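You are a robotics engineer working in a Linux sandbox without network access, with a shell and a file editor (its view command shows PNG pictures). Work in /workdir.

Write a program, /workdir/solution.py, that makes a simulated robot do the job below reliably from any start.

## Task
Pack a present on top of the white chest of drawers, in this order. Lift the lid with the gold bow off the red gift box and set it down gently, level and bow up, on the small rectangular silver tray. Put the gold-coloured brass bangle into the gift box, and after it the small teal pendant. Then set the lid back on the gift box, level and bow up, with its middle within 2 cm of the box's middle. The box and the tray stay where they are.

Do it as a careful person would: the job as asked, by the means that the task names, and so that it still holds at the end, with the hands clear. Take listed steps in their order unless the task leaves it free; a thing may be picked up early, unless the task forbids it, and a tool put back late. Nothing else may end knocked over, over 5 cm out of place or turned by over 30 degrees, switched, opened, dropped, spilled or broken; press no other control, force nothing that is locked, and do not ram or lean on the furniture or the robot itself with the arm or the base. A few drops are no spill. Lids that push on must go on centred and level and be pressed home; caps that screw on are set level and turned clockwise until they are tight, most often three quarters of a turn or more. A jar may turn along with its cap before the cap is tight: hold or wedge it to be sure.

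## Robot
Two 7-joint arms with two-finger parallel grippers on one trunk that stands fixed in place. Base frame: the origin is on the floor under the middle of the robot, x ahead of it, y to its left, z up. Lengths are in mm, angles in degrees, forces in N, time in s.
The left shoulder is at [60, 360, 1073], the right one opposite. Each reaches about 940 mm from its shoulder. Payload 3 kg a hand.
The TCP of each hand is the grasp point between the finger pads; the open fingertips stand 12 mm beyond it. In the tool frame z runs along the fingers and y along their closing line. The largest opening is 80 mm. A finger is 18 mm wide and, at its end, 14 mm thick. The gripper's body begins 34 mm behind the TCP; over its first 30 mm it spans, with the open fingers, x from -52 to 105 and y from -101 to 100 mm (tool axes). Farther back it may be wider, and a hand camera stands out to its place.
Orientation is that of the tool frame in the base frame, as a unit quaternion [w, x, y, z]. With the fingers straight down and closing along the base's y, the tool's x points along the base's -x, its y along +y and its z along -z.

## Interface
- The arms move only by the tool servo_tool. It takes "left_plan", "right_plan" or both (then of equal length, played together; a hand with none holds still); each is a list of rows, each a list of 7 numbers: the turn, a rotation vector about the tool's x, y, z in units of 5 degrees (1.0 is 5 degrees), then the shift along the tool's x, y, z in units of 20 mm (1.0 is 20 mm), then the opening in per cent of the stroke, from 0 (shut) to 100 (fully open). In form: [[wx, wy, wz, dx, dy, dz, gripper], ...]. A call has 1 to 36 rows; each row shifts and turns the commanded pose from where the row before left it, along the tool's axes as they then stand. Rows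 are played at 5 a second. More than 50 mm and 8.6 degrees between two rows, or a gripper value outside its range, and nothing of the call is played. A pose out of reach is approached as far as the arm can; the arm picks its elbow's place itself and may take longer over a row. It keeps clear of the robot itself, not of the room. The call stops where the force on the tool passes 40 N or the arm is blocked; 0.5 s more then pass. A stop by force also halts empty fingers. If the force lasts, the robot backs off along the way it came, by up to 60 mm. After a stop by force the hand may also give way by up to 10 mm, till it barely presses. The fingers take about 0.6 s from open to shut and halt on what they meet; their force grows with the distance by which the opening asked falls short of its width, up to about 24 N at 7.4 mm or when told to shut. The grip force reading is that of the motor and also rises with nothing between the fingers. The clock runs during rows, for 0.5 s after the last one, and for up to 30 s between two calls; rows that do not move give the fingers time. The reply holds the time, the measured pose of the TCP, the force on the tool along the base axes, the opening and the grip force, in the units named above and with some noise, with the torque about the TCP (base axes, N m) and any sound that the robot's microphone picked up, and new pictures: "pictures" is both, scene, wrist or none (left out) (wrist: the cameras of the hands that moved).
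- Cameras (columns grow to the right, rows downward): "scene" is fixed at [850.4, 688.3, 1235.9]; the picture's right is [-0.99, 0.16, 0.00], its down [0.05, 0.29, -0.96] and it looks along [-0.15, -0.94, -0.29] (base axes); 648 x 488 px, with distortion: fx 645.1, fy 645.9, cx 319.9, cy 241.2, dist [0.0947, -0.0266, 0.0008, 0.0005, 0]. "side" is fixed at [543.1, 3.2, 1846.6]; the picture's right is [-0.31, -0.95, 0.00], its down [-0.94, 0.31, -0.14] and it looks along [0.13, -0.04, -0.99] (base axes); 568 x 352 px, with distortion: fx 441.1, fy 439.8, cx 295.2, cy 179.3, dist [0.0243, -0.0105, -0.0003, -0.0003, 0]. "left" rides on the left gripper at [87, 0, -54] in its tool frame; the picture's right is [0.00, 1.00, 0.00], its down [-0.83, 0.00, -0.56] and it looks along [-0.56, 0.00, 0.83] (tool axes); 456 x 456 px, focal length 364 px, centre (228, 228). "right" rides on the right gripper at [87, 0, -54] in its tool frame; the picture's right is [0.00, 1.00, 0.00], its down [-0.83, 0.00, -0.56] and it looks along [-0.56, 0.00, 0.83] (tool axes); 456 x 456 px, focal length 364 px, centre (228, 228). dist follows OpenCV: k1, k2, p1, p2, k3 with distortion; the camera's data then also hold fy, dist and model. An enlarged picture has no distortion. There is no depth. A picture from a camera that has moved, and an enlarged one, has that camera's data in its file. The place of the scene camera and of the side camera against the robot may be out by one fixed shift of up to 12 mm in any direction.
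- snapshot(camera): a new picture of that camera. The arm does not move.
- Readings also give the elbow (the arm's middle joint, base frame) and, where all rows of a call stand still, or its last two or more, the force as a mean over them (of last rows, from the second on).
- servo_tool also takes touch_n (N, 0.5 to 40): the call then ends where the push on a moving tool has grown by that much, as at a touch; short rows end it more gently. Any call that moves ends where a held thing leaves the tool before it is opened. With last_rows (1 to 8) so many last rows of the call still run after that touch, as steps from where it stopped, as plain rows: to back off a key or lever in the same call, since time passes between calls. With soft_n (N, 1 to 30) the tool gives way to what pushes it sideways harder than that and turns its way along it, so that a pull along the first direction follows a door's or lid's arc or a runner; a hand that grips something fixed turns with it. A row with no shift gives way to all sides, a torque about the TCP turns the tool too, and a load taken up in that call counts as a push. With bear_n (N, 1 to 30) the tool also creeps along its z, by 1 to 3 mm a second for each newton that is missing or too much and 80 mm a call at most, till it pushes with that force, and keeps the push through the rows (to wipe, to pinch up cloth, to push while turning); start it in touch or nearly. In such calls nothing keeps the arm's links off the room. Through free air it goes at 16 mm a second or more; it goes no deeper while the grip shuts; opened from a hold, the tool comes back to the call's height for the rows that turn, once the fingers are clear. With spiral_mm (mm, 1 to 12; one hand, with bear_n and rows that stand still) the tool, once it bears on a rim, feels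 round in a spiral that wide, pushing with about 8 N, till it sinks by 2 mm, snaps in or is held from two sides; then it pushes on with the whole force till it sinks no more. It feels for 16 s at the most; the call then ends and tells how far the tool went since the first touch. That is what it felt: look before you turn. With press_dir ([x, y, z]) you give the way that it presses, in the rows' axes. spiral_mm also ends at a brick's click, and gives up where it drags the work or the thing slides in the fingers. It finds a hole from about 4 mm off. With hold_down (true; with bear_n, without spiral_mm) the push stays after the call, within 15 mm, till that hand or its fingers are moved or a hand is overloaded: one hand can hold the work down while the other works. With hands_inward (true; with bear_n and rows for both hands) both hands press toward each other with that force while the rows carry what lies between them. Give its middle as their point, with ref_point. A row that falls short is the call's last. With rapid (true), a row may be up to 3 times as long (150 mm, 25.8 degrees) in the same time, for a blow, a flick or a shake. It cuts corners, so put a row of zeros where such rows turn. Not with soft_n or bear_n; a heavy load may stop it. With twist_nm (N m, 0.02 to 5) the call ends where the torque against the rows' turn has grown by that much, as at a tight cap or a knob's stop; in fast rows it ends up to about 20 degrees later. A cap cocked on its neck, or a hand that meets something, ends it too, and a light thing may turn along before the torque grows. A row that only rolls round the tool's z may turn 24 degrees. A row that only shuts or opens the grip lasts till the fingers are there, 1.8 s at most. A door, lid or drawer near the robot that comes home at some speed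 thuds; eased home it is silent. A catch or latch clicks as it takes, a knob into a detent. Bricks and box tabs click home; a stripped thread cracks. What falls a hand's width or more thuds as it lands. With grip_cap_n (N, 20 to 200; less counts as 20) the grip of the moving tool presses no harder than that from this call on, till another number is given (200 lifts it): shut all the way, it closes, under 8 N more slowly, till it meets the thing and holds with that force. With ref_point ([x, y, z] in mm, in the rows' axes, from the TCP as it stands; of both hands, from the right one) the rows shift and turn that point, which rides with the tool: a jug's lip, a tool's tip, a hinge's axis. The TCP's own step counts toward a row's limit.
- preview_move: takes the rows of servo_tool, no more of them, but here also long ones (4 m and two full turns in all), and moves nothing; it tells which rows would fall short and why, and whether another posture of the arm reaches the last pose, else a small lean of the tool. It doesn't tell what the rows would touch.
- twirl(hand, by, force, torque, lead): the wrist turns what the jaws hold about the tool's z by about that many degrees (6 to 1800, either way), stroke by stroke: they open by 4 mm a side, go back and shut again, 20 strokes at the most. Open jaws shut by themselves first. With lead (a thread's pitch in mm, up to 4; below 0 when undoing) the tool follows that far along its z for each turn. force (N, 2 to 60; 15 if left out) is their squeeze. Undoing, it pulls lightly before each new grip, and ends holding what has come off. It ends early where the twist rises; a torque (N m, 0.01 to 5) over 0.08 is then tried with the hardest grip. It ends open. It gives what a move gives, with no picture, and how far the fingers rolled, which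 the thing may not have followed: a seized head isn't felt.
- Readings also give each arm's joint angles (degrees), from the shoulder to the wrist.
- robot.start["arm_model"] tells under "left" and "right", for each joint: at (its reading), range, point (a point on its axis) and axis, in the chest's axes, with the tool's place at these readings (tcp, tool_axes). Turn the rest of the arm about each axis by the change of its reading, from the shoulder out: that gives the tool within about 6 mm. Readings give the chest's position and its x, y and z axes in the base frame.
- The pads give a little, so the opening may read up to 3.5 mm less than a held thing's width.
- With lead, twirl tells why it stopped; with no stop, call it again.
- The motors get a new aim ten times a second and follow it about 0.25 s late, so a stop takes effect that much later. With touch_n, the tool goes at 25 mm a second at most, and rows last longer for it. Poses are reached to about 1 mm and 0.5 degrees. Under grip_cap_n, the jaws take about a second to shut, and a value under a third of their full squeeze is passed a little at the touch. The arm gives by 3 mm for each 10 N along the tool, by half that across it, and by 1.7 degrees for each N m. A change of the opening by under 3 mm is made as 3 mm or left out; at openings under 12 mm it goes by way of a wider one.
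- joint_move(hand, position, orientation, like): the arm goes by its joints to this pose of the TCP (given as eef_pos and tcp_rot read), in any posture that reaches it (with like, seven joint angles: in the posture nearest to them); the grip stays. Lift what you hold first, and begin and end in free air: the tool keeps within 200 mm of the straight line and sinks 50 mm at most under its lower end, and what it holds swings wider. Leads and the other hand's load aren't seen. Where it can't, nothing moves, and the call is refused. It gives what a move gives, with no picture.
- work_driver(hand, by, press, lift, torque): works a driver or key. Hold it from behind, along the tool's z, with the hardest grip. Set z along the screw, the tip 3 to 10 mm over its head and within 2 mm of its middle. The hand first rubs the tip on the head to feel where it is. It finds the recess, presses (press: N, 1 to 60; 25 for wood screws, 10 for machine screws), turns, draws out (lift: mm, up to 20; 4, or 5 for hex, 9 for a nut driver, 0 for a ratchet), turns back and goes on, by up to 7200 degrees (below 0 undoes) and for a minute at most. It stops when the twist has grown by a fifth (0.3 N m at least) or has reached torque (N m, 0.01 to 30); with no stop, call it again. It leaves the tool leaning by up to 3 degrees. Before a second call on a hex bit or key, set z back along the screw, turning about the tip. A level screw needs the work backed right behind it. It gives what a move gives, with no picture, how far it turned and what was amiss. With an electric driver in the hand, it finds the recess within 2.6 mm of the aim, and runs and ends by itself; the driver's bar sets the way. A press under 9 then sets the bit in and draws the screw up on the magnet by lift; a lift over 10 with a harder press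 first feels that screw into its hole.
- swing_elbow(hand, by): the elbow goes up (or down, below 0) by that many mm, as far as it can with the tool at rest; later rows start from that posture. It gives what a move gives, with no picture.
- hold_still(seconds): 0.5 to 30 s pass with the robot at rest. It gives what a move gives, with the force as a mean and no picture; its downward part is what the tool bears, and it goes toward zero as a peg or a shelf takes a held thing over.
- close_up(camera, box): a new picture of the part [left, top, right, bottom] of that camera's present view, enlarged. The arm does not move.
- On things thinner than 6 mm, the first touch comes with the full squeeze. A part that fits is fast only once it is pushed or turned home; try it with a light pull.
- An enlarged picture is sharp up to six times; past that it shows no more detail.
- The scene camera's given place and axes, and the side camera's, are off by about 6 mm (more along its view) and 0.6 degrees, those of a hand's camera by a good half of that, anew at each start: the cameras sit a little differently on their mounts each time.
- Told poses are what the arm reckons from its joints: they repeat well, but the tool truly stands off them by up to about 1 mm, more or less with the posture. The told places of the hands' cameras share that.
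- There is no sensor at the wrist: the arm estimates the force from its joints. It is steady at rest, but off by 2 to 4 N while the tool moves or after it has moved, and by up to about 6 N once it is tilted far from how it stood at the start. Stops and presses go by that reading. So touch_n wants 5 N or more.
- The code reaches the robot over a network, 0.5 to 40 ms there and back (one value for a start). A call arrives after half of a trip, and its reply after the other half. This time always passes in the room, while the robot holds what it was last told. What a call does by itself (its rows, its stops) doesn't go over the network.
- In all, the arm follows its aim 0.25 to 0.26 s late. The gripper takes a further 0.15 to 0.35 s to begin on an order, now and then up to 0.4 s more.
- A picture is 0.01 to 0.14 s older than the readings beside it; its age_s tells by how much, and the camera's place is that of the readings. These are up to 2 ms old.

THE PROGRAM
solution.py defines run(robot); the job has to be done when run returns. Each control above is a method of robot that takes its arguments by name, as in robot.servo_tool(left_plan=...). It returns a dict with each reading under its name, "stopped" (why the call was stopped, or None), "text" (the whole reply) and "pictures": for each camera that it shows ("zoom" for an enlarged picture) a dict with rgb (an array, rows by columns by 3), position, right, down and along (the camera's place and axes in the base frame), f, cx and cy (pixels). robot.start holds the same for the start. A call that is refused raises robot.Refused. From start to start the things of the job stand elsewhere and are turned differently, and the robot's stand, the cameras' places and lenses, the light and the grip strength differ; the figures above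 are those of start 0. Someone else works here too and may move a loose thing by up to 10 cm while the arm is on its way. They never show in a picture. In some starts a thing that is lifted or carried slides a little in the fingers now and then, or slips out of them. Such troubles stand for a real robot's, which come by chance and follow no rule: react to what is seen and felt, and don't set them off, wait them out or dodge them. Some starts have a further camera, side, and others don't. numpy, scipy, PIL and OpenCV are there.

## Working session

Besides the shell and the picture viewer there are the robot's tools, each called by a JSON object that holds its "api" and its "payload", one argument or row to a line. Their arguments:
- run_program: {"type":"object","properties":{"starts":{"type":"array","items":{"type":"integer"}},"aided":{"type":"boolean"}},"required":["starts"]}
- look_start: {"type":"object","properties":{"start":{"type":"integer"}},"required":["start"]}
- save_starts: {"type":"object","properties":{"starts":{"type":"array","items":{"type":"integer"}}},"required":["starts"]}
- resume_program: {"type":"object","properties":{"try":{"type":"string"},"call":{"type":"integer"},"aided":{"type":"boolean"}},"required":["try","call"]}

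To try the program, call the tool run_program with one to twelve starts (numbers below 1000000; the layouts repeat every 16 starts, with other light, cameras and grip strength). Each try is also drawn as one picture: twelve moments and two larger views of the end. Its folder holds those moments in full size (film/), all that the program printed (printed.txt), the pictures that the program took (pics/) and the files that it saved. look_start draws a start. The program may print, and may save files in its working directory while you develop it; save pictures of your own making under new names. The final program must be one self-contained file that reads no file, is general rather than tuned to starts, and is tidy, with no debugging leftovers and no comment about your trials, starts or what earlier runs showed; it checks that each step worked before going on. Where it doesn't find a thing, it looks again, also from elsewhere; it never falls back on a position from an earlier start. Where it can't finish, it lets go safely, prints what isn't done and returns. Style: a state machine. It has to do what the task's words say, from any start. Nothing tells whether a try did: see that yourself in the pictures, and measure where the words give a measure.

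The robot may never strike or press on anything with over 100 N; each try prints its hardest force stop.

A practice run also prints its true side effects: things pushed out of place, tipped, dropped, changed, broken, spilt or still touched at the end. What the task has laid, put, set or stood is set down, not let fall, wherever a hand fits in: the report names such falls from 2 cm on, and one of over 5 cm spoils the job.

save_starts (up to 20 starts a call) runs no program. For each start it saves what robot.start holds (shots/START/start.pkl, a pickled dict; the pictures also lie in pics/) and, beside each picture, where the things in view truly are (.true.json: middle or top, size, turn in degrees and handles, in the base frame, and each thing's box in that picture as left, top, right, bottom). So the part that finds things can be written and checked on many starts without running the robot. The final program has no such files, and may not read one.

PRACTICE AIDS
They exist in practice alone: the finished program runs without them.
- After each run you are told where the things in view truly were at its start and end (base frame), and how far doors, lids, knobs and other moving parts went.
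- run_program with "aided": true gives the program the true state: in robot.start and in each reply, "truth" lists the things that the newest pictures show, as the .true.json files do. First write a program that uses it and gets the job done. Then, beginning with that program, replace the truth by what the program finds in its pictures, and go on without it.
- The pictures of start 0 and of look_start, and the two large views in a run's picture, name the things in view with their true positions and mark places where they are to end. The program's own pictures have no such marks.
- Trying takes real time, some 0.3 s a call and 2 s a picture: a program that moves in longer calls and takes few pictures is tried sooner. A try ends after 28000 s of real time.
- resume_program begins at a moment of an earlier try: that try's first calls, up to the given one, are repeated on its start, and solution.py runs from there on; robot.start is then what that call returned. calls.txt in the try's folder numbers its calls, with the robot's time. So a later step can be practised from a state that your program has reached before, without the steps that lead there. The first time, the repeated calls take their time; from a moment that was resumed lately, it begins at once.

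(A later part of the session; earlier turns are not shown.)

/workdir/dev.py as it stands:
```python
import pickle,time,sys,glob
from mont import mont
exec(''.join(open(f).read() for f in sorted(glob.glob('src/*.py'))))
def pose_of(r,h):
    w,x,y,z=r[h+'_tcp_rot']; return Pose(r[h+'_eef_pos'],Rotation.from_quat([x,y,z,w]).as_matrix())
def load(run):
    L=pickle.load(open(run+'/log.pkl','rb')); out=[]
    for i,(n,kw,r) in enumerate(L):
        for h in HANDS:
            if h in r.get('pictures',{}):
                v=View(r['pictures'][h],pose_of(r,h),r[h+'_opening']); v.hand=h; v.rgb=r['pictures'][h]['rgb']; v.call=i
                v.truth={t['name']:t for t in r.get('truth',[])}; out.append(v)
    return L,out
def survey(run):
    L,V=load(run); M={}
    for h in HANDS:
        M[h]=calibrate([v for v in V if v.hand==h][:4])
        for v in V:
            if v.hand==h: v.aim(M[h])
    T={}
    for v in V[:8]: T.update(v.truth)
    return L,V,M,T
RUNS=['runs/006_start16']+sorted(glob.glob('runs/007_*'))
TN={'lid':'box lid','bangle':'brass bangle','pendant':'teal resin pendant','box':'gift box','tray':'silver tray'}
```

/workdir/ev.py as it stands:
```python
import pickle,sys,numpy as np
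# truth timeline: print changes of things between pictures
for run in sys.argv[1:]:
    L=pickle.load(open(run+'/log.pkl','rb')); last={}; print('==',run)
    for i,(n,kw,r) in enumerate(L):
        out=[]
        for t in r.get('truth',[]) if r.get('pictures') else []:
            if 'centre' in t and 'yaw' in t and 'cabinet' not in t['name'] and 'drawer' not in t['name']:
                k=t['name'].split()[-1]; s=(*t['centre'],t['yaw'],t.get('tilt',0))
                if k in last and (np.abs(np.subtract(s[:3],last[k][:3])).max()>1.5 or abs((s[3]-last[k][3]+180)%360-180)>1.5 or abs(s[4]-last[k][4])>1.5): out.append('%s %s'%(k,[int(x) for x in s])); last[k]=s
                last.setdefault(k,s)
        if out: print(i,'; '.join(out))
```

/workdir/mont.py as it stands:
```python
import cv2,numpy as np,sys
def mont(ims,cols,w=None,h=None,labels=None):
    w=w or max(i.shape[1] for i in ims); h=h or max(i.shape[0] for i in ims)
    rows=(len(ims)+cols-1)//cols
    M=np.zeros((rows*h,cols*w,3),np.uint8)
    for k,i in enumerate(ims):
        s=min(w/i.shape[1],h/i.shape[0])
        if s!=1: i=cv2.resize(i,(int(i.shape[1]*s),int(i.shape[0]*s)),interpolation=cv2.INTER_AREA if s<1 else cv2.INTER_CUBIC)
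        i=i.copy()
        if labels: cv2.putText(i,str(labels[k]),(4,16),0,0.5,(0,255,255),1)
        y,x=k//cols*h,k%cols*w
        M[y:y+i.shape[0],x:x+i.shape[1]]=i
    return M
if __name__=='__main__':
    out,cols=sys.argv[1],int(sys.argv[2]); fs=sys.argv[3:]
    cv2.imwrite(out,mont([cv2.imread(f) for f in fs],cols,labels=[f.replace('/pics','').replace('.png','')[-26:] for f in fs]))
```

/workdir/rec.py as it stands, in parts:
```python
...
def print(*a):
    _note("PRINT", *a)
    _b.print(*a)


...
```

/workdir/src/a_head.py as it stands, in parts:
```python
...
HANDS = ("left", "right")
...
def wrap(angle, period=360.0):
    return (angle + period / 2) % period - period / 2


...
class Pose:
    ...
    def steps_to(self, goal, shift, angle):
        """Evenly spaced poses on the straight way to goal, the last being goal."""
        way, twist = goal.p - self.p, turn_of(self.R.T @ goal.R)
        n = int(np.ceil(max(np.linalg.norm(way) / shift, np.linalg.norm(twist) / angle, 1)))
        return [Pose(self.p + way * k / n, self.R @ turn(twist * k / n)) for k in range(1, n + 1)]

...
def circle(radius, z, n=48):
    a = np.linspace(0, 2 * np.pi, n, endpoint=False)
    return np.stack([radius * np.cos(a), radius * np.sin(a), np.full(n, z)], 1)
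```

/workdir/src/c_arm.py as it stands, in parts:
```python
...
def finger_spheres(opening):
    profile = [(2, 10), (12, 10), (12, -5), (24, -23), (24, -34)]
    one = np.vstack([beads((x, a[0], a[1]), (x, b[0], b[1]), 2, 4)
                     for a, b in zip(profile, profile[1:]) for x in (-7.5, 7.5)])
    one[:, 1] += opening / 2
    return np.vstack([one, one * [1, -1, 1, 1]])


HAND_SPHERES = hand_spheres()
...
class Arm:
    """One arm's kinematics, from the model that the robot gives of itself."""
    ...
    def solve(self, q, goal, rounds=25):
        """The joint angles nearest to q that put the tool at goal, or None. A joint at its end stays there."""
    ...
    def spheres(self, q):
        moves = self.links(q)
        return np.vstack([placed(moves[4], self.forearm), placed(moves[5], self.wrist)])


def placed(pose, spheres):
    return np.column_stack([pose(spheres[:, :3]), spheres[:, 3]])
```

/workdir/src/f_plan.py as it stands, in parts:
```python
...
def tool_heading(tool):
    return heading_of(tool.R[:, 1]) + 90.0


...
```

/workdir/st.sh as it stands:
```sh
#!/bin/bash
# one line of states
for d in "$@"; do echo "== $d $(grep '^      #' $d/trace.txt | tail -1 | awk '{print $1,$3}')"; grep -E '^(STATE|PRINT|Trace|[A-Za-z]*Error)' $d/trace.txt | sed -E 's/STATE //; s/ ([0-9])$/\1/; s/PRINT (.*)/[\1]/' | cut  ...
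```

```bash
cd /workdir; ./st.sh runs/014_*; python3 ev.py runs/014_start52 runs/014_start22; grep -v '^        truth' runs/014_start52/trace.txt | sed -n '28,75p' | cut -c1-200
```

```text
== runs/014_start22 #176 t=289
survey0 choose0 approach0 grasp0 carry0 put_back0 survey0 OK0 choose0 approach1 draw_nearer1 OK1 OK2 OK3 choose3 finish3 [The present is packed.] 
== runs/014_start41 #164 t=275
survey0 choose0 approach0 grasp0 carry0 set_down0 put_back0 survey0 OK0 OK1 choose1 approach2 OK2 OK3 choose3 finish3 [The present is packed.] 
== runs/014_start52 #290 t=497
survey0 choose0 approach0 grasp0 carry0 set_down0 put_back0 survey0 OK0 choose0 approach1 grasp1 carry1 put_back1 survey1 choose1 approach1 grasp1 carry1 put_back1 survey1 choose1 approach1 grasp1 carry1 put_back1 survey1 choose1 approach1 grasp1 carry1 carry1 put_back1 survey1 choose1 [No clear way to take the lid] survey0 choose0 [No clear way to take the lid] survey0 choose0 [No clear way to take the lid] survey0 choose0 give_up0 [Not done: the lid onto the tray; the bangle into the box; the pendant into the box; the lid onto the box] 
== runs/014_start53 #132 t=210
survey0 OK0 choose0 approach1 OK1 OK2 choose2 approach3 grasp3 carry3 set_down3 [Setback: the lid stopped short of its seat] recover3 carry3 set_down3 check3 choose3 finish3 [The present is packed.] 
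== runs/014_start55 #122 t=196
survey0 OK0 OK1 OK2 OK3 choose3 finish3 [The present is packed.] 
== runs/014_start52
7 pen [959, -418, 935, 91, 96]
15 pen [936, -405, 935, 29, 83]; pen [959, -418, 935, 91, 96]; pencil [988, -406, 949, 150, 96]
17 pencil [933, -374, 949, -29, 83]
31 lid [800, 13, 934, -178, 0]; box [800, 13, 876, -178, 0]
33 lid [604, 57, 934, 147, 0]
36 lid [671, 16, 916, 147, 0]
49 lid [794, 13, 907, -178, 13]
57 pen [936, -405, 935, 29, 83]; pen [959, -418, 935, 91, 96]; pencil [988, -406, 949, 150, 96]
59 pencil [933, -374, 949, -29, 83]
73 lid [795, 12, 935, -175, 14]; box [801, 13, 904, -175, 1]
76 lid [603, -28, 936, -148, 1]; box [602, -29, 904, -148, 14]
79 lid [671, 14, 916, -148, 0]; box [601, -35, 883, -148, 8]
86 lid [671, 14, 895, -148, 0]
98 bangle [770, -166, 887, 147, 0]
101 bangle [725, -17, 929, 153, 0]
112 bangle [768, -168, 868, 138, 0]
120 pen [936, -405, 935, 29, 83]; pen [959, -418, 935, 91, 96]; pencil [988, -406, 949, 150, 96]
122 pencil [933, -374, 949, -29, 83]
137 bangle [768, -168, 888, 138, 0]
140 bangle [726, -18, 929, 168, 0]
151 bangle [768, -169, 868, 135, 0]
159 pen [936, -405, 935, 29, 83]; pen [959, -418, 935, 91, 96]; pencil [988, -406, 949, 150, 96]
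161 pencil [933, -374, 949, -29, 83]
176 bangle [768, -169, 887, 135, 0]
179 bangle [726, -19, 930, 165, 0]
190 bangle [768, -169, 868, 133, 0]
198 pen [936, -405, 935, 29, 83]; pen [959, -418, 935, 91, 96]; pencil [988, -406, 949, 150, 96]
200 pencil [933, -374, 949, -29, 83]
215 bangle [768, -169, 887, 133, 0]
218 bangle [721, -8, 959, 157, 0]
229 bangle [769, -169, 868, 135, 0]
237 pen [936, -405, 935, 29, 83]; pen [959, -418, 935, 91, 96]; pencil [988, -406, 949, 150, 96]
239 pencil [933, -374, 949, -29, 83]
253 pen [936, -405, 935, 29, 83]; pen [959, -418, 935, 91, 96]; pencil [988, -406, 949, 150, 96]
255 pencil [933, -374, 949, -29, 83]
269 pen [936, -405, 935, 29, 83]; pen [959, -418, 935, 91, 96]; pencil [988, -406, 949, 150, 96]
271 pencil [933, -374, 949, -29, 83]
285 pen [936, -405, 935, 29, 83]; pen [959, -418, 935, 91, 96]; pencil [988, -406, 949, 150, 96]
287 pencil [933, -374, 949, -29, 83]
== runs/014_start22
7 pen [909, -418, 935, 91, 96]
15 pen [886, -405, 935, 29, 83]; pen [909, -418, 935, 91, 96]; pencil [938, -405, 949, 150, 96]; pen [913, -373, 931, 17, 90]
17 pencil [883, -374, 949, -29, 83]
30 lid [809, -25, 921, -177, 1]; box [809, -25, 876, -175, 0]
41 lid [808, -25, 918, -180, 0]; pen [886, -405, 935, 29, 83]; pen [909, -418, 935, 91, 96]; pen [913, -373, 931, 17, 90]
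49 pen [886, -405, 935, 29, 83]; pen [909, -418, 935, 91, 96]; pencil [938, -405, 949, 150, 96]; pen [913, -373, 931, 17, 90]
51 pencil [883, -374, 949, -29, 83]
66 lid [809, -25, 937, -176, 1]
69 lid [801, 142, 916, 166, 1]; card [920, 390, 860, -180, 0]
71 lid [892, 119, 914, 166, 1]; card [920, 250, 860, -180, 0]; card [920, 390, 860, -180, 0]
77 lid [892, 119, 895, 166, 0]; card [920, 250, 860, -180, 0]; card [920, 390, 860, -180, 0]
88 pen [935, -376, 935, -152, 91]; pen [886, -405, 935, 29, 83]; pencil [938, -405, 949, 150, 96]; pen [909, -418, 935, 91, 96]
90 pen [913, -373, 931, 17, 90]; pen [935, -376, 935, -152, 91]; pencil [883, -374, 949, -29, 83]; pencil [938, -405, 949, 150, 96]; pen [886, -405, 935, 29, 83]; pen [909, -418, 935, 91, 96]
99 bangle [850, -237, 868, -98, 0]; stamp [668, -249, 899, -71, 0]; pencil [883, -374, 949, -29, 83]; pen [913, -373, 931, 17, 90]; pen [886, -405, 935, 29, 83]; pen [935, -376, 935, -152, 91]; pen [909, -418, 935, 91, 96]; pencil [938, -405, 949, 150, 96]
102 pencil [883, -374, 949, -29, 83]; pen [913, -373, 931, 17, 90]; pen [935, -376, 935, -152, 91]; pen [886, -405, 935, 29, 83]; pen [909, -418, 935, 91, 96]; pencil [938, -405, 949, 150, 96]
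107 bangle [849, -237, 887, -99, 0]; pencil [883, -374, 949, -29, 83]; pen [913, -373, 931, 17, 90]; pen [935, -376, 935, -152, 91]; pen [886, -405, 935, 29, 83]; pen [909, -418, 935, 91, 96]; pencil [938, -405, 949, 150, 96]
110 bangle [730, -46, 917, -91, 0]; card [920, 250, 860, -180, 0]
112 bangle [808, -25, 917, -87, 0]
119 bangle [812, -25, 872, -79, 0]
131 pendant [630, 21, 880, 42, 0]
134 pendant [750, -35, 910, 63, 0]
136 pendant [808, -23, 910, 63, 0]
145 pendant [809, -23, 867, 63, 0]
155 card [920, 390, 860, -180, 0]
157 card [920, 250, 860, -180, 0]; card [920, 390, 860, -180, 0]
162 lid [893, 119, 915, 161, 0]; card [920, 250, 860, -180, 0]; card [920, 390, 860, -180, 0]
166 lid [716, -47, 934, -165, 4]; pencil [883, -374, 949, -29, 83]
168 lid [808, -24, 934, -174, 1]; card [920, 250, 860, -180, 0]
174 lid [808, -25, 892, -175, 0]
STATE approach 0
      #21 l t=43 n=2 [560.1, 450.4, 1151.6] op 37.8 F[0, 1, 0] q[12, -26, -23, 144, -8, 26, -186] 
      #22 l t=47 n=13 [756.4, 9.7, 972.9] op 37.8 F[0, -1, -1] q[27, 41, 1, 77, -12, 50, -142] 
      #23 l t=49 n=1 [756.6, 8.6, 972.9] op 37.8 F[0, -1, -1] q[28, 41, 1, 76, -12, 50, -142] PIC 
    locate lid -> [799.7, 12.2, 866.0] yaw 0.0 tilt 0.0   nfit 2 [799.6, 12.2, 865.1] yaw 0.0 tilt 0.3 0.78 1.00 | [799.7, 12.2, 865.3] yaw 0.0 tilt 0.0 0.78 1.00
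      #24 l t=50 n=2 [797.4, 12.0, 969.4] op 37.8 F[1, 1, -1] q[26, 50, 2, 61, -10, 57, -145] 
      #25 l t=51 n=1 [799.5, 12.0, 958.4] op 37.8 F[-1, 1, 0] q[26, 51, 2, 61, -10, 55, -145] 
      #26 l t=51 n=1 [799.3, 12.0, 958.3] op 37.8 F[-1, 1, 0] q[26, 51, 2, 61, -10, 55, -145] PIC 
    locate lid -> [799.8, 12.2, 866.0] yaw 0.0 tilt 0.0   nfit 2 [799.7, 12.2, 865.1] yaw 0.0 tilt 0.4 0.82 0.86 | [799.8, 12.2, 865.3] yaw 0.0 tilt 0.0 0.82 0.86
STATE grasp 0
      #27 l t=52 n=1 [798.2, 12.9, 958.2] op 37.8 F[0, 1, 0] q[26, 51, 2, 61, -11, 55, -145] 
      #28 l t=57 n=23 [799.0, 12.6, 915.8] op 37.8 F[0, 2, 1] q[25, 54, 2, 62, -11, 51, -144] 
      #29 l t=59 n=2 [799.1, 12.6, 915.7] op 15.5 F[0, 2, 1] q[25, 54, 2, 62, -11, 51, -144] 
      #30 l t=60 n=6 [799.4, 13.0, 958.3] op 15.5 F[0, 1, -2] q[25, 51, 2, 61, -11, 56, -145] 
      #31 l t=61 n=1 [799.3, 12.9, 958.3] op 15.5 F[0, 1, -2] q[25, 51, 2, 61, -11, 55, -145] PIC 
    still_held True held [-11.6   0.1  49.5]   nfit 1 [800.8, 12.9, 907.5] yaw 2.5 tilt 0.3 0.88 0.48
STATE carry 0
      #32 l t=64 n=11 [602.8, 57.0, 957.9] op 15.5 F[1, -1, -2] q[14, 15, 15, 122, -6, 28, -179] 
      #33 l t=65 n=1 [602.9, 56.9, 958.4] op 15.5 F[1, -1, -1] q[14, 15, 15, 122, -6, 28, -179] PIC 
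    still_held True held [-11.2   0.3  49.3]   nfit 1 [604.7, 55.4, 907.9] yaw -32.8 tilt 0.8 0.99 0.73
STATE set_down 0
      #34 l t=67 n=4 [670.5, 14.6, 957.7] op 15.5 F[0, 0, 1] q[16, 28, 14, 103, -10, 36, -177] 
      #35 l t=67 n=1 [670.1, 15.4, 939.9] op 15.5 F[2, 0, -1] q[16, 29, 14, 103, -10, 34, -177] 
      #36 l t=68 n=1 [670.3, 15.7, 939.7] op 15.5 F[2, 0, -1] q[16, 29, 14, 103, -10, 34, -177] PIC 
    still_held True held [-11.4   0.2  49.4]   nfit 1 [671.4, 14.7, 889.0] yaw -32.8 tilt 0.7 1.00 0.73
      #37 l t=69 n=1 [670.6, 14.8, 939.4] op 15.5 F[2, 1, 0] q[16, 29, 14, 104, -11, 34, -177] 
      #38 l t=74 n=20 [670.5, 14.9, 918.9] op 15.5 F[0, 1, 5] q[18, 31, 12, 104, -10, 30, -176] 
STATE put_back 0
      #39 l t=75 n=2 [669.9, 15.7, 955.1] op 15.5 F[1, 1, -1] q[17, 27, 14, 104, -10, 34, -177] 
      #40 l t=77 n=7 [798.4, 11.8, 959.2] op 15.5 F[1, 1, 0] q[24, 50, 3, 62, -11, 54, -148] 
      #41 l t=80 n=30 [797.8, 11.2, 941.7] op 15.5 F[0, 3, 1] q[24, 51, 3, 63, -12, 52, -147] STOP stopped in row 11 (left hand): the force on the tool changed by as much as was asked; the commanded p
      #42 l t=81 n=2 [797.4, 11.9, 941.7] op 37.5 F[0, 3, 0] q[24, 51, 3, 64, -12, 52, -147] 
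      #43 l t=82 n=3 [797.3, 11.9, 961.0] op 37.5 F[0, 0, -1] q[24, 50, 4, 63, -12, 54, -148] 
STATE survey 0
      #44 l t=83 n=1 [797.0, 12.0, 969.9] op 37.5 F[1, 0, -1] q[24, 50, 4, 62, -12, 55, -148] 
      #45 l t=85 n=8 [639.0, 259.4, 1090.5] op 37.5 F[-1, 1, -1] q[12, -6, -3, 135, -20, 16, -154] 
      #46 l t=87 n=6 [560.3, 448.5, 1150.8] op 37.5 F[0, -1, -2] q[13, -26, -24, 144, -8, 25, -185] 
      #47 l t=88 n=2 [560.1, 449.4, 1150.9] op 79.7 F[0, 0, -2] q[13, -26, -23, 144, -9, 26, -185] 
      #48 l t=90 n=4 [650.8, 450.4, 1245.5] op 79.7 F[-1, 2, -2] q[20, -16, -28, 126, -2, 24, -188] 
      #49 l t=90 n=1 [650.6, 450.3, 1245.3] op 79.7 F[-2, 2, -2] q[20, -16, -28, 126, -2, 24, -188] PIC 
      #50 l t=92 n=5 [649.3, 260.4, 1244.6] op 79.7 F[-2, 3, -1] q[16, -14, -6, 126, -21, 25, -155] 
      #51 l t=93 n=1 [649.1, 260.0, 1245.0] op 79.7 F[-1, 1, -1] q[16, -14, -6, 126, -20, 25, -155] PIC 
      #52 l t=94 n=5 [649.2, 70.0, 1246.6] op 79.7 F[-1, 3, -1] q[20, -2, 9, 110, -35, 36, -130] 
      #53 l t=95 n=1 [649.2, 69.8, 1245.8] op 79.7 F[-1, 2, -1] q[20, -2, 9, 110, -34, 36, -130] PIC 
      #54 l t=98 n=11 [559.8, 449.7, 1148.3] op 79.7 F[0, 0, 0] q[18, -27, -28, 145, -13, 26, -182] 
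      #55 r t=99 n=2 [559.1, -449.1, 1149.7] op 80.0 F[-1, -3, 1] q[14, -26, -24, 145, -9, 26, -185] 
      #56 r t=100 n=4 [649.6, -450.4, 1245.3] op 80.0 F[-1, -4, 1] q[21, -16, -28, 126, -2, 24, -188] 
      #57 r t=101 n=1 [649.6, -449.9, 1245.2] op 80.0 F[-1, -3, 1] q[21, -16, -28, 126, -2, 23, -188] PIC 
```

View /workdir/runs/014_start52/film.png

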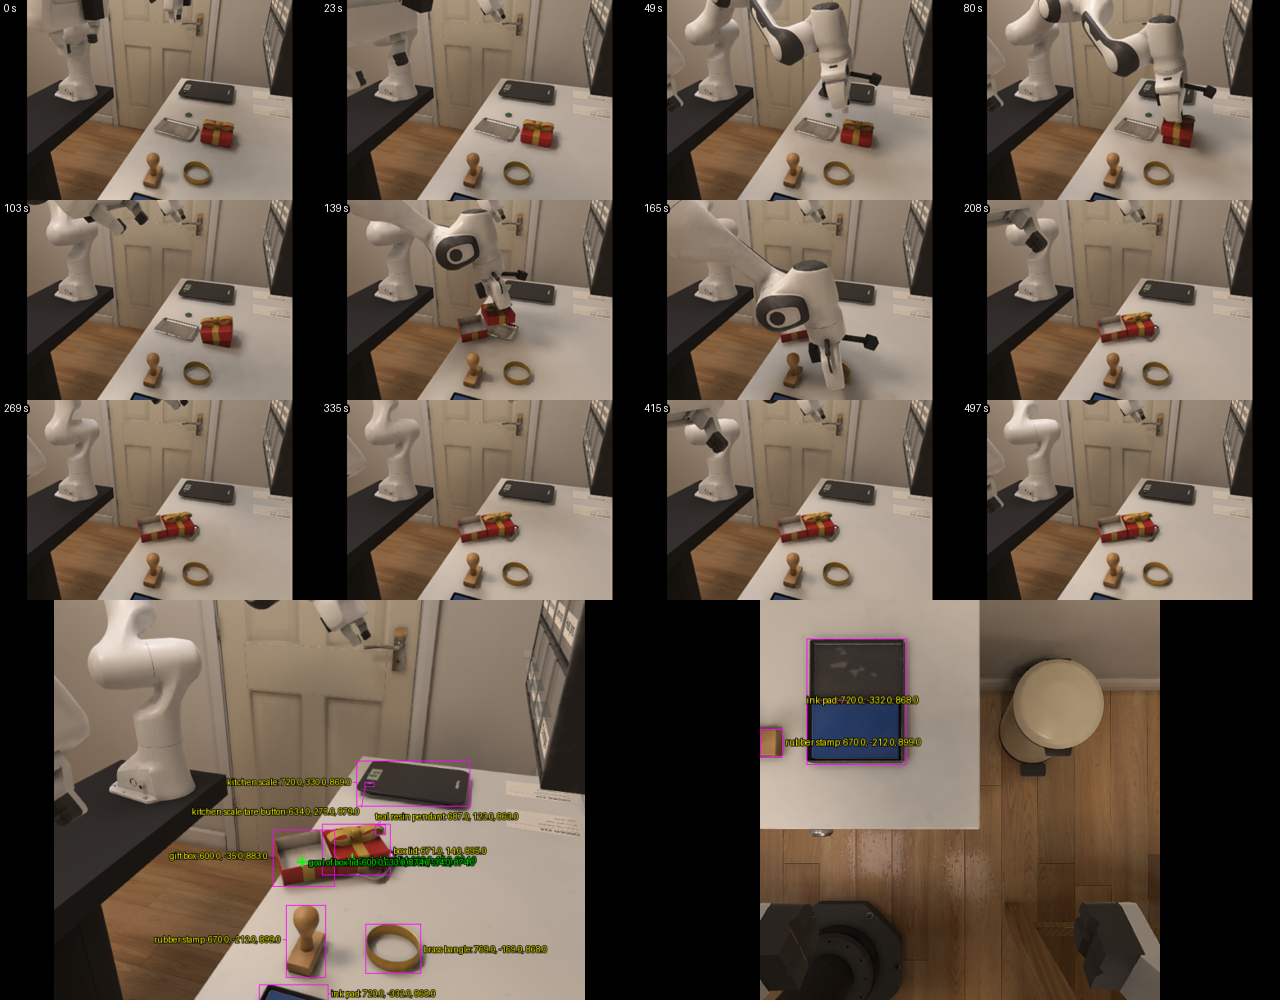

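```bash
cd /workdir; grep -v '^        truth' runs/014_start22/trace.txt | awk '/#2[6-9] /,/#43 /' | cut -c1-170; grep -v '^        truth' runs/014_start22/trace.txt | awk '/#77 /,/#101 /' | cut -c1-170;  grep -A14 -m1 'STATE set_down 0' runs/014_start41/trace.txt | grep -v truth| cut -c1-170; grep -A32 -m1 'STATE carry 3' runs/014_start53/trace.txt | cut -c1-200; cat v/dry1.txt
```

```text
      #26 l t=49 n=1 [805.6, -25.3, 957.6] op 38.4 F[1, -1, -1] q[27, 48, 2, 74, -50, 30, -110] 
      #27 l t=54 n=23 [806.7, -25.4, 915.8] op 38.4 F[1, -1, 2] q[28, 52, 0, 73, -51, 27, -108] 
      #28 l t=56 n=2 [806.5, -25.7, 917.1] op 15.2 F[1, -1, 3] q[28, 52, 0, 73, -51, 27, -108] 
      #29 l t=57 n=6 [806.4, -25.0, 958.7] op 14.8 F[-2, -2, -2] q[27, 48, 2, 74, -50, 30, -111] 
      #30 l t=58 n=1 [806.3, -25.4, 958.4] op 14.8 F[-2, -2, -2] q[27, 48, 2, 74, -50, 30, -111] PIC 
    still_held True held [-39.    0.2  50.4]   nfit 1 [811.0, -25.1, 894.8] yaw 3.6 tilt 1.4 0.99 0.43
STATE carry 0
STATE put_back 0
      #31 l t=59 n=1 [806.3, -25.2, 965.9] op 14.8 F[1, -1, -2] q[27, 47, 3, 74, -49, 30, -112] 
      #32 l t=60 n=1 [805.9, -25.3, 971.8] op 14.8 F[0, -2, -1] q[24, 46, 6, 75, -47, 30, -118] 
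      #33 l t=62 n=30 [806.0, -24.9, 955.5] op 14.8 F[0, -1, 0] q[25, 48, 5, 75, -48, 28, -116] STOP stopped in row 11 (left hand): the force on the tool changed by as mu
      #34 l t=64 n=2 [806.0, -24.9, 955.5] op 37.6 F[0, -1, 0] q[25, 48, 5, 75, -48, 28, -116] 
      #35 l t=65 n=3 [805.4, -25.3, 975.2] op 37.6 F[0, -2, -1] q[24, 46, 6, 75, -47, 30, -118] 
STATE survey 0
      #36 l t=66 n=2 [725.3, -25.5, 975.3] op 37.6 F[0, -2, 0] q[29, 33, 2, 95, -55, 25, -104] 
      #37 l t=68 n=8 [640.3, 260.6, 1090.1] op 37.6 F[0, 0, -1] q[7, -5, 2, 135, -17, 16, -156] 
      #38 l t=70 n=6 [558.0, 449.1, 1150.3] op 37.6 F[-2, -1, 0] q[9, -26, -20, 145, -4, 25, -188] 
      #39 l t=71 n=2 [558.8, 448.9, 1150.1] op 80.0 F[-1, 0, 0] q[9, -26, -19, 145, -4, 25, -188] 
      #40 l t=72 n=4 [650.1, 449.9, 1245.5] op 80.0 F[-1, 1, -1] q[15, -16, -23, 126, 1, 24, -190] 
      #41 l t=73 n=1 [650.2, 450.3, 1245.0] op 80.0 F[0, 0, -1] q[15, -15, -23, 126, 2, 23, -191] PIC 
      #42 l t=75 n=5 [650.9, 260.4, 1245.3] op 80.0 F[1, -1, -1] q[11, -14, -2, 125, -18, 25, -157] 
      #43 l t=76 n=1 [650.7, 259.9, 1245.1] op 80.0 F[1, -2, 0] q[12, -14, -2, 125, -18, 25, -157] PIC 
      #77 l t=132 n=1 [845.1, 130.9, 946.2] op 38.4 F[0, -2, -1] q[-1, 46, 17, 86, -50, 9, -141] PIC 
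    locate lid -> [893.3, 118.1, 869.0] yaw -14.2 tilt 0.0   nfit 2 [893.3, 118.2, 869.3] yaw -14.2 tilt 0.2 0.72 0.86 | [893.3, 118.1, 869.3] yaw -14.2 tilt 0.0 0.72 0.8
STATE choose 0
    plan bangle right score -27 lean 45 head -30
    plan bangle right score 20 lean 30 head -0
    plan bangle right score 25 lean 25 head -0
    plan bangle right score 16 lean 35 head -8
    plan bangle right score 23 lean 30 head -0
STATE approach 1
      #78 l t=139 n=1 [845.0, 130.4, 953.7] op 38.4 F[0, -1, 0] q[-1, 46, 18, 86, -49, 10, -142] 
      #79 l t=140 n=2 [765.5, 131.1, 954.4] op 38.4 F[1, 0, -1] q[7, 33, 5, 104, -60, 0, -124] 
      #80 l t=141 n=1 [764.6, 131.2, 970.0] op 38.4 F[0, -1, 1] q[4, 31, 9, 105, -57, 3, -128] 
      #81 l t=143 n=6 [641.1, 260.4, 1089.5] op 38.4 F[0, 0, -1] q[-17, -6, 26, 135, -11, 16, -160] 
      #82 l t=145 n=6 [560.7, 450.4, 1151.1] op 38.4 F[1, -1, -1] q[-8, -24, -3, 144, 12, 26, -200] 
      #83 r t=146 n=2 [560.0, -450.2, 1150.0] op 80.0 F[0, 2, 0] q[18, -27, -28, 144, -13, 26, -182] 
      #84 r t=150 n=9 [712.7, -197.2, 969.7] op 80.0 F[-1, 1, 0] q[10, 20, 4, 115, -79, 25, -77] 
      #85 r t=151 n=1 [712.9, -197.4, 953.6] op 80.0 F[-2, 1, 2] q[11, 22, 4, 115, -81, 24, -75] 
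      #86 r t=152 n=5 [882.7, -198.2, 954.5] op 80.0 F[-2, 1, 0] q[6, 48, 9, 74, -62, 31, -102] 
      #87 r t=153 n=1 [882.6, -198.4, 937.6] op 80.0 F[-2, 2, 0] q[7, 50, 8, 74, -64, 30, -100] 
      #88 r t=154 n=1 [882.6, -198.2, 937.3] op 80.0 F[-2, 2, 0] q[7, 50, 8, 74, -64, 30, -100] PIC 
    locate bangle -> [938.8, -270.8, 860.0] yaw -0.0 tilt 0.0   nfit 2 [938.7, -270.7, 860.6] yaw -0.7 tilt 0.5 0.98 1.00 | [938.8, -270.8, 860.2] yaw -1.1 tilt 0.0 0.97 
      #89 r t=155 n=2 [937.2, -220.0, 898.1] op 80.0 F[-3, 2, 1] q[5, 66, 10, 52, -58, 32, -112] 
      #90 r t=155 n=1 [937.4, -220.4, 897.7] op 80.0 F[-3, 2, 0] q[5, 66, 10, 52, -58, 32, -111] PIC 
    locate bangle -> [938.4, -270.8, 860.0] yaw -0.0 tilt 0.0   nfit 2 [938.6, -270.6, 860.2] yaw -1.0 tilt 0.8 0.92 0.74 | [938.4, -270.8, 859.9] yaw -2.6 tilt 0.0 0.91 
STATE draw_nearer 1
      #91 r t=156 n=1 [937.4, -220.3, 898.0] op 80.0 F[-3, 1, 0] q[5, 66, 10, 52, -58, 32, -112] 
      #92 r t=159 n=11 [936.3, -219.8, 882.0] op 80.0 F[-1, 0, 1] q[6, 68, 9, 51, -59, 32, -110] 
      #93 r t=162 n=15 [843.0, -186.2, 882.8] op 80.0 F[1, 0, 2] q[12, 48, 1, 83, -71, 25, -87] 
      #94 r t=163 n=1 [845.6, -187.6, 881.8] op 80.0 F[-2, 2, 0] q[12, 49, 1, 82, -71, 25, -87] 
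      #95 r t=164 n=3 [845.5, -186.7, 897.3] op 80.0 F[-1, 0, -2] q[12, 47, 2, 83, -70, 26, -89] 
STATE choose 1
    plan bangle right score 29 lean 25 head 7
STATE approach 1
      #96 r t=167 n=2 [845.5, -186.6, 897.2] op 11.6 F[-1, 1, -2] q[12, 47, 2, 83, -70, 26, -89] 
      #97 r t=168 n=1 [846.0, -187.2, 935.3] op 11.6 F[-3, 1, -1] q[10, 43, 4, 84, -67, 27, -93] 
      #98 r t=170 n=5 [797.8, -243.0, 933.7] op 11.6 F[-1, 1, 1] q[-20, 39, 32, 97, -40, 27, -153] 
      #99 r t=170 n=1 [797.9, -242.6, 933.9] op 11.6 F[-2, 1, 1] q[-20, 39, 32, 97, -40, 27, -153] PIC 
    locate bangle -> [851.4, -237.2, 860.0] yaw -0.0 tilt 0.0   nfit 2 [851.5, -237.2, 860.4] yaw 0.7 tilt 0.8 1.00 1.00 | [851.4, -237.2, 860.3] yaw 1.3 tilt 0.0 1.00 1.
      #100 r t=172 n=2 [849.1, -237.0, 908.4] op 11.6 F[-1, 0, 0] q[-15, 50, 31, 82, -40, 32, -157] 
      #101 r t=172 n=1 [848.8, -237.4, 899.2] op 11.6 F[0, 0, 2] q[-15, 51, 30, 82, -40, 31, -156] 
STATE set_down 0
      #34 r t=63 n=5 [664.0, 161.1, 958.0] op 15.5 F[0, -1, -3] q[29, 46, 17, 72, -15, 49, -176] 
      #35 r t=64 n=1 [665.0, 160.7, 940.1] op 15.5 F[1, -1, 0] q[29, 47, 17, 73, -15, 47, -176] 
      #36 r t=65 n=1 [665.3, 160.4, 939.9] op 15.5 F[1, 0, 0] q[29, 47, 17, 73, -15, 47, -176] PIC 
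    still_held True held [-11.1   0.1  49.6]   nfit 1 [666.9, 161.4, 889.1] yaw 43.0 tilt 0.4 0.94 0.73
      #37 r t=66 n=1 [664.5, 161.3, 940.0] op 15.5 F[1, -1, 0] q[29, 48, 17, 72, -15, 48, -177] 
      #38 r t=70 n=20 [665.4, 160.6, 919.0] op 15.5 F[2, 1, 4] q[29, 49, 16, 73, -16, 45, -176] 
STATE put_back 0
      #39 r t=71 n=2 [665.1, 160.7, 954.3] op 15.5 F[1, -1, -2] q[29, 47, 17, 72, -16, 49, -176] 
      #40 r t=74 n=9 [748.6, 31.4, 958.7] op 15.3 F[0, -1, -2] q[29, 45, 3, 72, -12, 52, -143] 
      #41 r t=76 n=30 [749.0, 31.6, 939.5] op 15.5 F[0, -1, -1] q[28, 46, 3, 72, -13, 50, -143] STOP stopped in row 12 (right hand): the force on the tool changed by as m
      #42 r t=78 n=2 [748.7, 31.5, 940.8] op 38.4 F[0, -1, 0] q[28, 46, 3, 72, -13, 50, -143] 
      #43 r t=79 n=3 [748.9, 30.3, 960.4] op 38.4 F[0, -2, -1] q[28, 45, 4, 72, -12, 52, -143] 
STATE survey 0
STATE carry 3
      #111 l t=178 n=1 [709.2, 120.7, 956.9] op 15.4 F[0, -1, 0] q[-4, 26, 24, 113, -20, 20, -171] 
      #112 l t=180 n=7 [752.5, 7.3, 958.8] op 15.4 F[0, -1, 1] q[24, 38, 6, 86, -28, 37, -130] 
      #113 l t=180 n=1 [752.4, 7.0, 958.9] op 15.4 F[0, -1, 0] q[24, 38, 6, 86, -28, 37, -130] PIC 
        truth [('lid', [754.0, 7.0, 935.0], -178.0, [908.0, 961.0]), ('bangle', [851.0, 12.0, 872.0], -98.0, [864.0, 880.0]), ('box', [850.0, 13.0, 876.0], -178.0, [860.0, 892.0]), ('pendant', [851.0,
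    still_held True held [-18.2  -0.   46.9]   nfit 1 [756.0, 7.6, 908.7] yaw 2.3 tilt 0.7 1.00 0.67
    locate box -> [851.5, 13.1, 860.0] yaw 2.1 tilt 0.0   nfit 2 [851.5, 13.1, 860.9] yaw 2.1 tilt 0.0 1.00 0.62 | [851.5, 13.1, 860.9] yaw 2.1 tilt 0.0 1.00 0.62
    locate bangle -> [852.4, 12.2, 864.0] yaw -35.7 tilt 0.0   nfit 2 [852.0, 12.2, 865.8] yaw -34.5 tilt 1.2 0.94 0.88 | [852.4, 12.2, 864.7] yaw -35.9 tilt 0.0 0.93 0.89
    locate pendant -> [851.0, 12.3, 864.0] yaw -49.8 tilt 0.0   nfit 2 [850.1, 12.3, 867.2] yaw -48.7 tilt 0.0 1.00 1.00 | [851.0, 12.3, 864.2] yaw -49.8 tilt 0.0 0.96 1.00
STATE set_down 3
      #114 l t=182 n=5 [849.0, 12.6, 957.9] op 15.2 F[0, -2, 2] q[21, 60, 8, 50, -23, 51, -142] 
      #115 l t=183 n=1 [848.8, 12.7, 957.8] op 15.2 F[1, -2, 2] q[21, 60, 8, 50, -23, 50, -142] PIC 
        truth [('lid', [853.0, 13.0, 930.0], -178.0, [903.0, 957.0]), ('bangle', [851.0, 12.0, 872.0], -98.0, [864.0, 880.0]), ('box', [850.0, 13.0, 876.0], -178.0, [860.0, 892.0]), ('pendant', [851.0
    still_held True held [-17.4   0.   51.5]   nfit 1 [854.7, 12.6, 903.8] yaw 2.7 tilt 1.1 0.98 0.61
      #116 l t=183 n=1 [846.3, 12.5, 962.0] op 15.2 F[1, -2, 0] q[22, 60, 8, 48, -23, 53, -143] 
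      #117 l t=186 n=30 [847.5, 13.3, 944.7] op 15.2 F[0, -2, 1] q[21, 61, 8, 48, -23, 51, -142] STOP stopped in row 11 (left hand): the force on the tool changed by as much as was asked; the commande
PRINT Setback: the lid stopped short of its seat
STATE recover 3
      #118 l t=187 n=1 [847.6, 13.2, 945.0] op 15.2 F[0, -2, 1] q[21, 61, 8, 48, -23, 51, -143] PIC 
        truth [('lid', [851.0, 13.0, 917.0], -178.0, [890.0, 944.0]), ('bangle', [851.0, 11.0, 872.0], -98.0, [864.0, 880.0]), ('box', [850.0, 12.0, 876.0], -178.0, [860.0, 892.0]), ('pendant', [851.0
    still_held True held [-17.5   0.3  51.4]   nfit 1 [852.1, 13.1, 890.9] yaw 2.2 tilt 0.7 0.99 0.55
      #119 l t=188 n=3 [847.6, 13.0, 961.6] op 15.2 F[0, -3, -1] q[21, 60, 9, 48, -22, 53, -143] 
STATE carry 3
      #120 l t=190 n=5 [752.4, 10.0, 961.8] op 15.2 F[1, -2, 0] q[22, 38, 8, 86, -28, 38, -132] 
      #121 l t=190 n=1 [752.6, 10.0, 961.8] op 15.2 F[1, -2, 0] q[22, 38, 8, 86, -28, 38, -132] PIC 
        truth [('lid', [756.0, 10.0, 934.0], -178.0, [908.0, 960.0]), ('bangle', [851.0, 11.0, 872.0], -98.0, [864.0, 880.0]), ('box', [850.0, 12.0, 876.0], -178.0, [860.0, 892.0]), ('pendant', [851.0
    still_held True held [-17.4   0.3  51.4]   nfit 1 [757.9, 10.1, 907.8] yaw 1.7 tilt 0.5 0.99 0.73
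    locate box -> [851.5, 12.6, 860.0] yaw 2.0 tilt 0.0   nfit 2 [851.5, 12.6, 860.7] yaw 2.0 tilt 0.0 1.00 0.62 | [851.5, 12.6, 860.7] yaw 2.0 tilt 0.0 1.00 0.62
    locate bangle -> [852.3, 11.6, 864.0] yaw -35.7 tilt 0.0   nfit 2 [851.9, 11.6, 865.7] yaw -35.6 tilt 1.4 0.92 0.85 | [852.3, 11.6, 864.6] yaw -36.1 tilt 0.0 0.92 0.85
    locate pendant -> [850.8, 11.7, 864.0] yaw -48.9 tilt 0.0   nfit 2 [850.1, 11.8, 866.7] yaw -50.8 tilt 0.0 0.98 1.00 | [850.8, 11.7, 864.2] yaw -53.9 tilt 0.0 0.96 1.00
STATE set_down 3
      #122 l t=192 n=5 [847.5, 11.8, 962.3] op 15.2 F[0, -2, 0] q[21, 60, 9, 48, -24, 53, -142] 
      #123 l t=193 n=1 [847.5, 12.1, 962.1] op 15.2 F[0, -2, 0] q[21, 60, 9, 48, -24, 53, -142] PIC 
```

```bash
cd /workdir; ls runs/014_start22/film runs/014_start22; cat > t16.py <<'EOF'
from dev import *
run=sys.argv[1]; P=np.array(eval(sys.argv[2]),float); a,b=int(sys.argv[3]),int(sys.argv[4])
L=pickle.load(open(run+'/log.pkl','rb'))
arms={h:Arm(h,L[0][2]) for h in HANDS}
pts=np.vstack([circle(14,z,12)+[P[0],P[1],0] for z in np.arange(860,P[2]-4,5)]+[np.array([P])])
tree=cKDTree(pts)
for i in range(a,b):
    n,kw,r=L[i]; h='left' if 'left_plan' in kw or kw.get('hand')=='left' else 'right'
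    p0=pose_of(L[i-1][2],h); p1=pose_of(r,h); q0=np.array(L[i-1][2][h+'_joint angles']); q1=np.array(r[h+'_joint angles'])
    st=[p0]+p0.steps_to(p1,8,3); out=[]
    for k,t in enumerate(st):
        q=arms[h].solve(q0+(q1-q0)*k/(len(st)-1),t)
        if q is None: continue
        g=[]
        for S in (arms[h].spheres(q),placed(t,HAND_SPHERES),placed(t,finger_spheres(r[h+'_opening']))):
            g.append((tree.query(S[:,:3])[0]-S[:,3]).min())
        out.append(g+[k/(len(st)-1)])
    out=np.array(out); 
    if out[:,:3].min()<45: print(i,h,p1,'head %.0f'%wrap(tool_heading(p1)),out[:,:3].min(0).round(),out[out[:,:3].min(1).argmin(),3].round(2))
EOF
python3 t16.py runs/014_start22 '[679,-250,938]' 1 100; python3 - <<'EOF'
import pickle
L=pickle.load(open('/workdir/runs/014_start22/log.pkl','rb'))
for i,(n,kw,r) in enumerate(L[:101]):
    for t in r.get('truth',[]) if r.get('pictures') else []:
        if 'stamp' in t['name']: print(i,t['centre'],t['yaw'],t.get('size'),end=' | ')
EOF
```

```text
runs/014_start22:
calls.txt
film
film.png
log.pkl
pics
printed.txt
solution.py
trace.txt

runs/014_start22/film:
00_0s.png
01_17s.png
02_33s.png
03_54s.png
04_71s.png
05_89s.png
06_119s.png
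07_150s.png
08_182s.png
09_213s.png
10_253s.png
11_289s.png
84 right [712.7, -197.2, 969.7] yaw 159.7 tilt 134.9 head -20 [143.  51.  24.] 1.0
85 right [712.9, -197.4, 953.6] yaw 160.5 tilt 135.3 head -19 [129.  37.  10.] 1.0
86 right [882.7, -198.2, 954.5] yaw 159.9 tilt 135.2 head -20 [66. 30. 10.] 0.0
89 right [937.2, -220.0, 898.1] yaw 160.0 tilt 135.0 head -20 [ 16.  92. 140.] 1.0
90 right [937.4, -220.4, 897.7] yaw 159.8 tilt 134.8 head -20 [ 15. 112. 194.] 1.0
91 right [937.4, -220.3, 898.0] yaw 160.0 tilt 135.1 head -20 [ 15. 112. 194.] 0.0
92 right [936.3, -219.8, 882.0] yaw 160.0 tilt 134.8 head -20 [  4. 105. 193.] 1.0
93 right [843.0, -186.2, 882.8] yaw 160.0 tilt 134.7 head -20 [-3. 31. 99.] 0.31
94 right [845.6, -187.6, 881.8] yaw 159.9 tilt 134.8 head -20 [19. 31. 99.] 1.0
95 right [845.5, -186.7, 897.3] yaw 160.0 tilt 134.8 head -20 [ 19.  32. 102.] 0.0
96 right [845.5, -186.6, 897.2] yaw 160.0 tilt 134.8 head -20 [ 31.  42. 121.] 1.0
97 right [846.0, -187.2, 935.3] yaw 160.0 tilt 134.7 head -20 [ 31.  42. 121.] 0.0
98 right [797.8, -243.0, 933.7] yaw -172.6 tilt 155.0 head 7 [62. 45. 90.] 1.0
99 right [797.9, -242.6, 933.9] yaw -172.7 tilt 155.0 head 7 [100.  45.  90.] 0.0
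0 [679.0, -250.0, 899.0] -90.0 [62.0, 32.0, 78.0] | 7 [679.0, -250.0, 899.0] -90.0 [62.0, 32.0, 78.0] | 9 [679.0, -250.0, 899.0] -90.0 [62.0, 32.0, 78.0] | 11 [679.0, -250.0, 899.0] -90.0 [62.0, 32.0, 78.0] | 15 [679.0, -250.0, 899.0] -90.0 [62.0, 32.0, 78.0] | 17 [679.0, -250.0, 899.0] -90.0 [62.0, 32.0, 78.0] | 23 [679.0, -250.0, 899.0] -90.0 [62.0, 32.0, 78.0] | 25 [679.0, -250.0, 899.0] -90.0 [62.0, 32.0, 78.0] | 30 [679.0, -250.0, 899.0] -90.0 [62.0, 32.0, 78.0] | 41 [679.0, -250.0, 899.0] -90.0 [62.0, 32.0, 78.0] | 43 [679.0, -250.0, 899.0] -90.0 [62.0, 32.0, 78.0] | 49 [679.0, -250.0, 899.0] -90.0 [62.0, 32.0, 78.0] | 51 [679.0, -250.0, 899.0] -90.0 [62.0, 32.0, 78.0] | 57 [679.0, -250.0, 899.0] -90.0 [62.0, 32.0, 78.0] | 61 [679.0, -250.0, 899.0] -90.0 [62.0, 32.0, 78.0] | 66 [679.0, -250.0, 899.0] -90.0 [62.0, 32.0, 78.0] | 88 [679.0, -250.0, 899.0] -90.0 [62.0, 32.0, 78.0] | 90 [679.0, -250.0, 899.0] -90.0 [62.0, 32.0, 78.0] | 99 [668.0, -249.0, 899.0] -71.0 [62.0, 32.0, 78.0] | 
```

View /workdir/runs/014_start22/film.png

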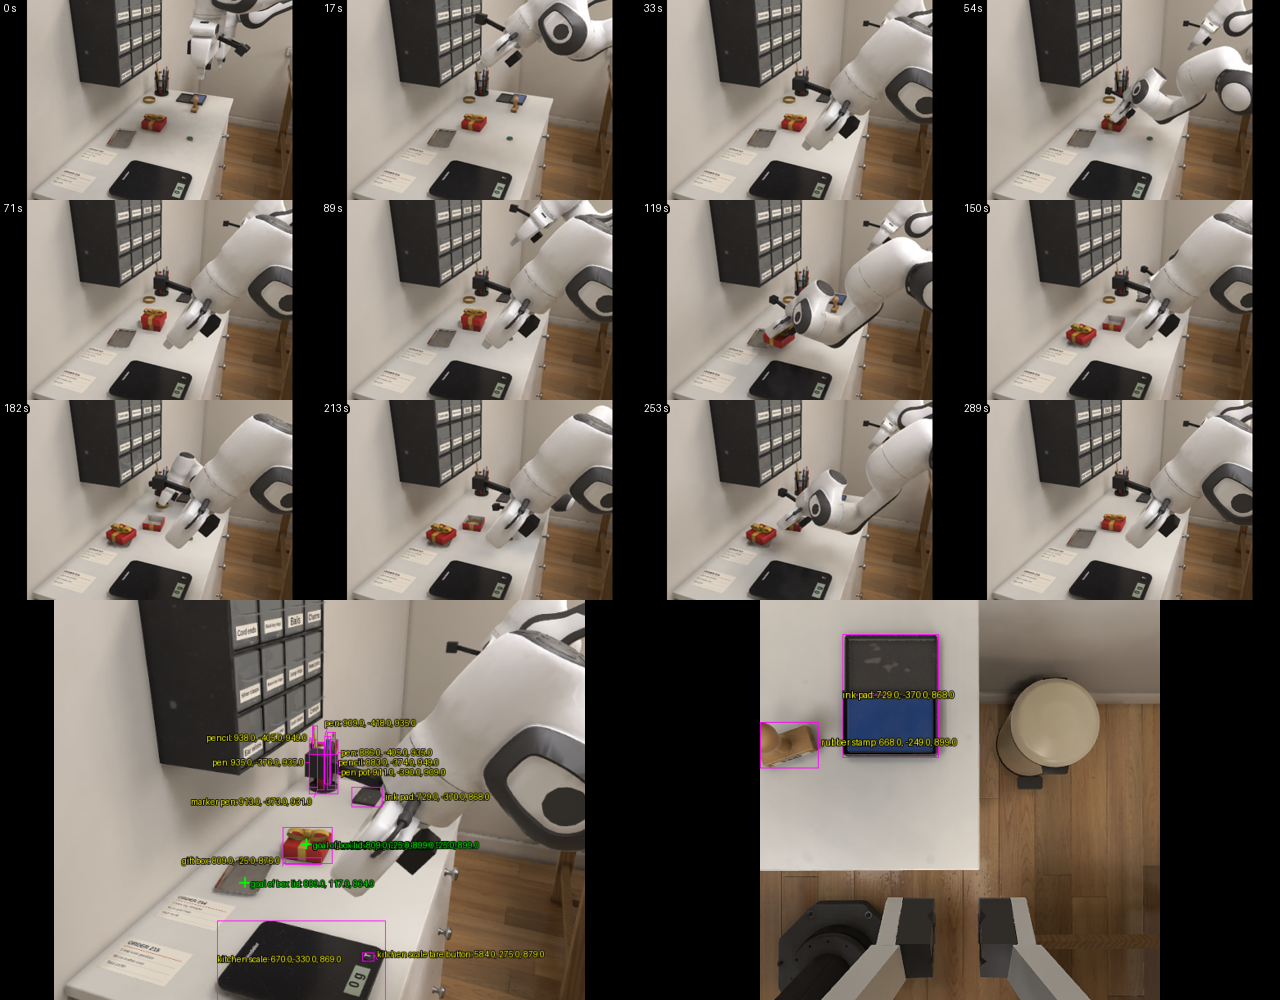

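```bash
cd /workdir; cat v/dry1.txt v/dry1.time; cat > t17.py <<'EOF'
from dev import *
rows=[]
for run in sorted(glob.glob('runs/01[34]_*')):
    L=pickle.load(open(run+'/log.pkl','rb'))
    arms={h:Arm(h,L[0][2]) for h in HANDS}
    for i in range(1,len(L)):
        n,kw,r=L[i]
        if n!='servo_tool' or r['stopped']: continue
        h='left' if 'left_plan' in kw else 'right'; arm=arms[h]
        p0=pose_of(L[i-1][2],h); p1=pose_of(r,h); q0=np.array(L[i-1][2][h+'_joint angles']); q1=np.array(r[h+'_joint angles'])
        rows.append((run,i,h,p0.p,p0.R,p1.p,p1.R,q0,q1,len(kw[h+'_plan']),r['time_s']-L[i-1][2]['time_s']))
    m={h:arms[h].__dict__ for h in HANDS}
pickle.dump(rows,open('v/moves.pkl','wb')); print(len(rows))
print(arms['right'].low,arms['right'].high,arms['left'].low,arms['left'].high)
EOF
python3 t17.py
```

```text
2359
[-164.  -99. -164.    6. -164.  -33. -209.] [164.  99. 164. 174. 164. 179. 119.] [-164.  -99. -164.    6. -164.  -33. -209.] [164.  99. 164. 174. 164. 179. 119.]
```

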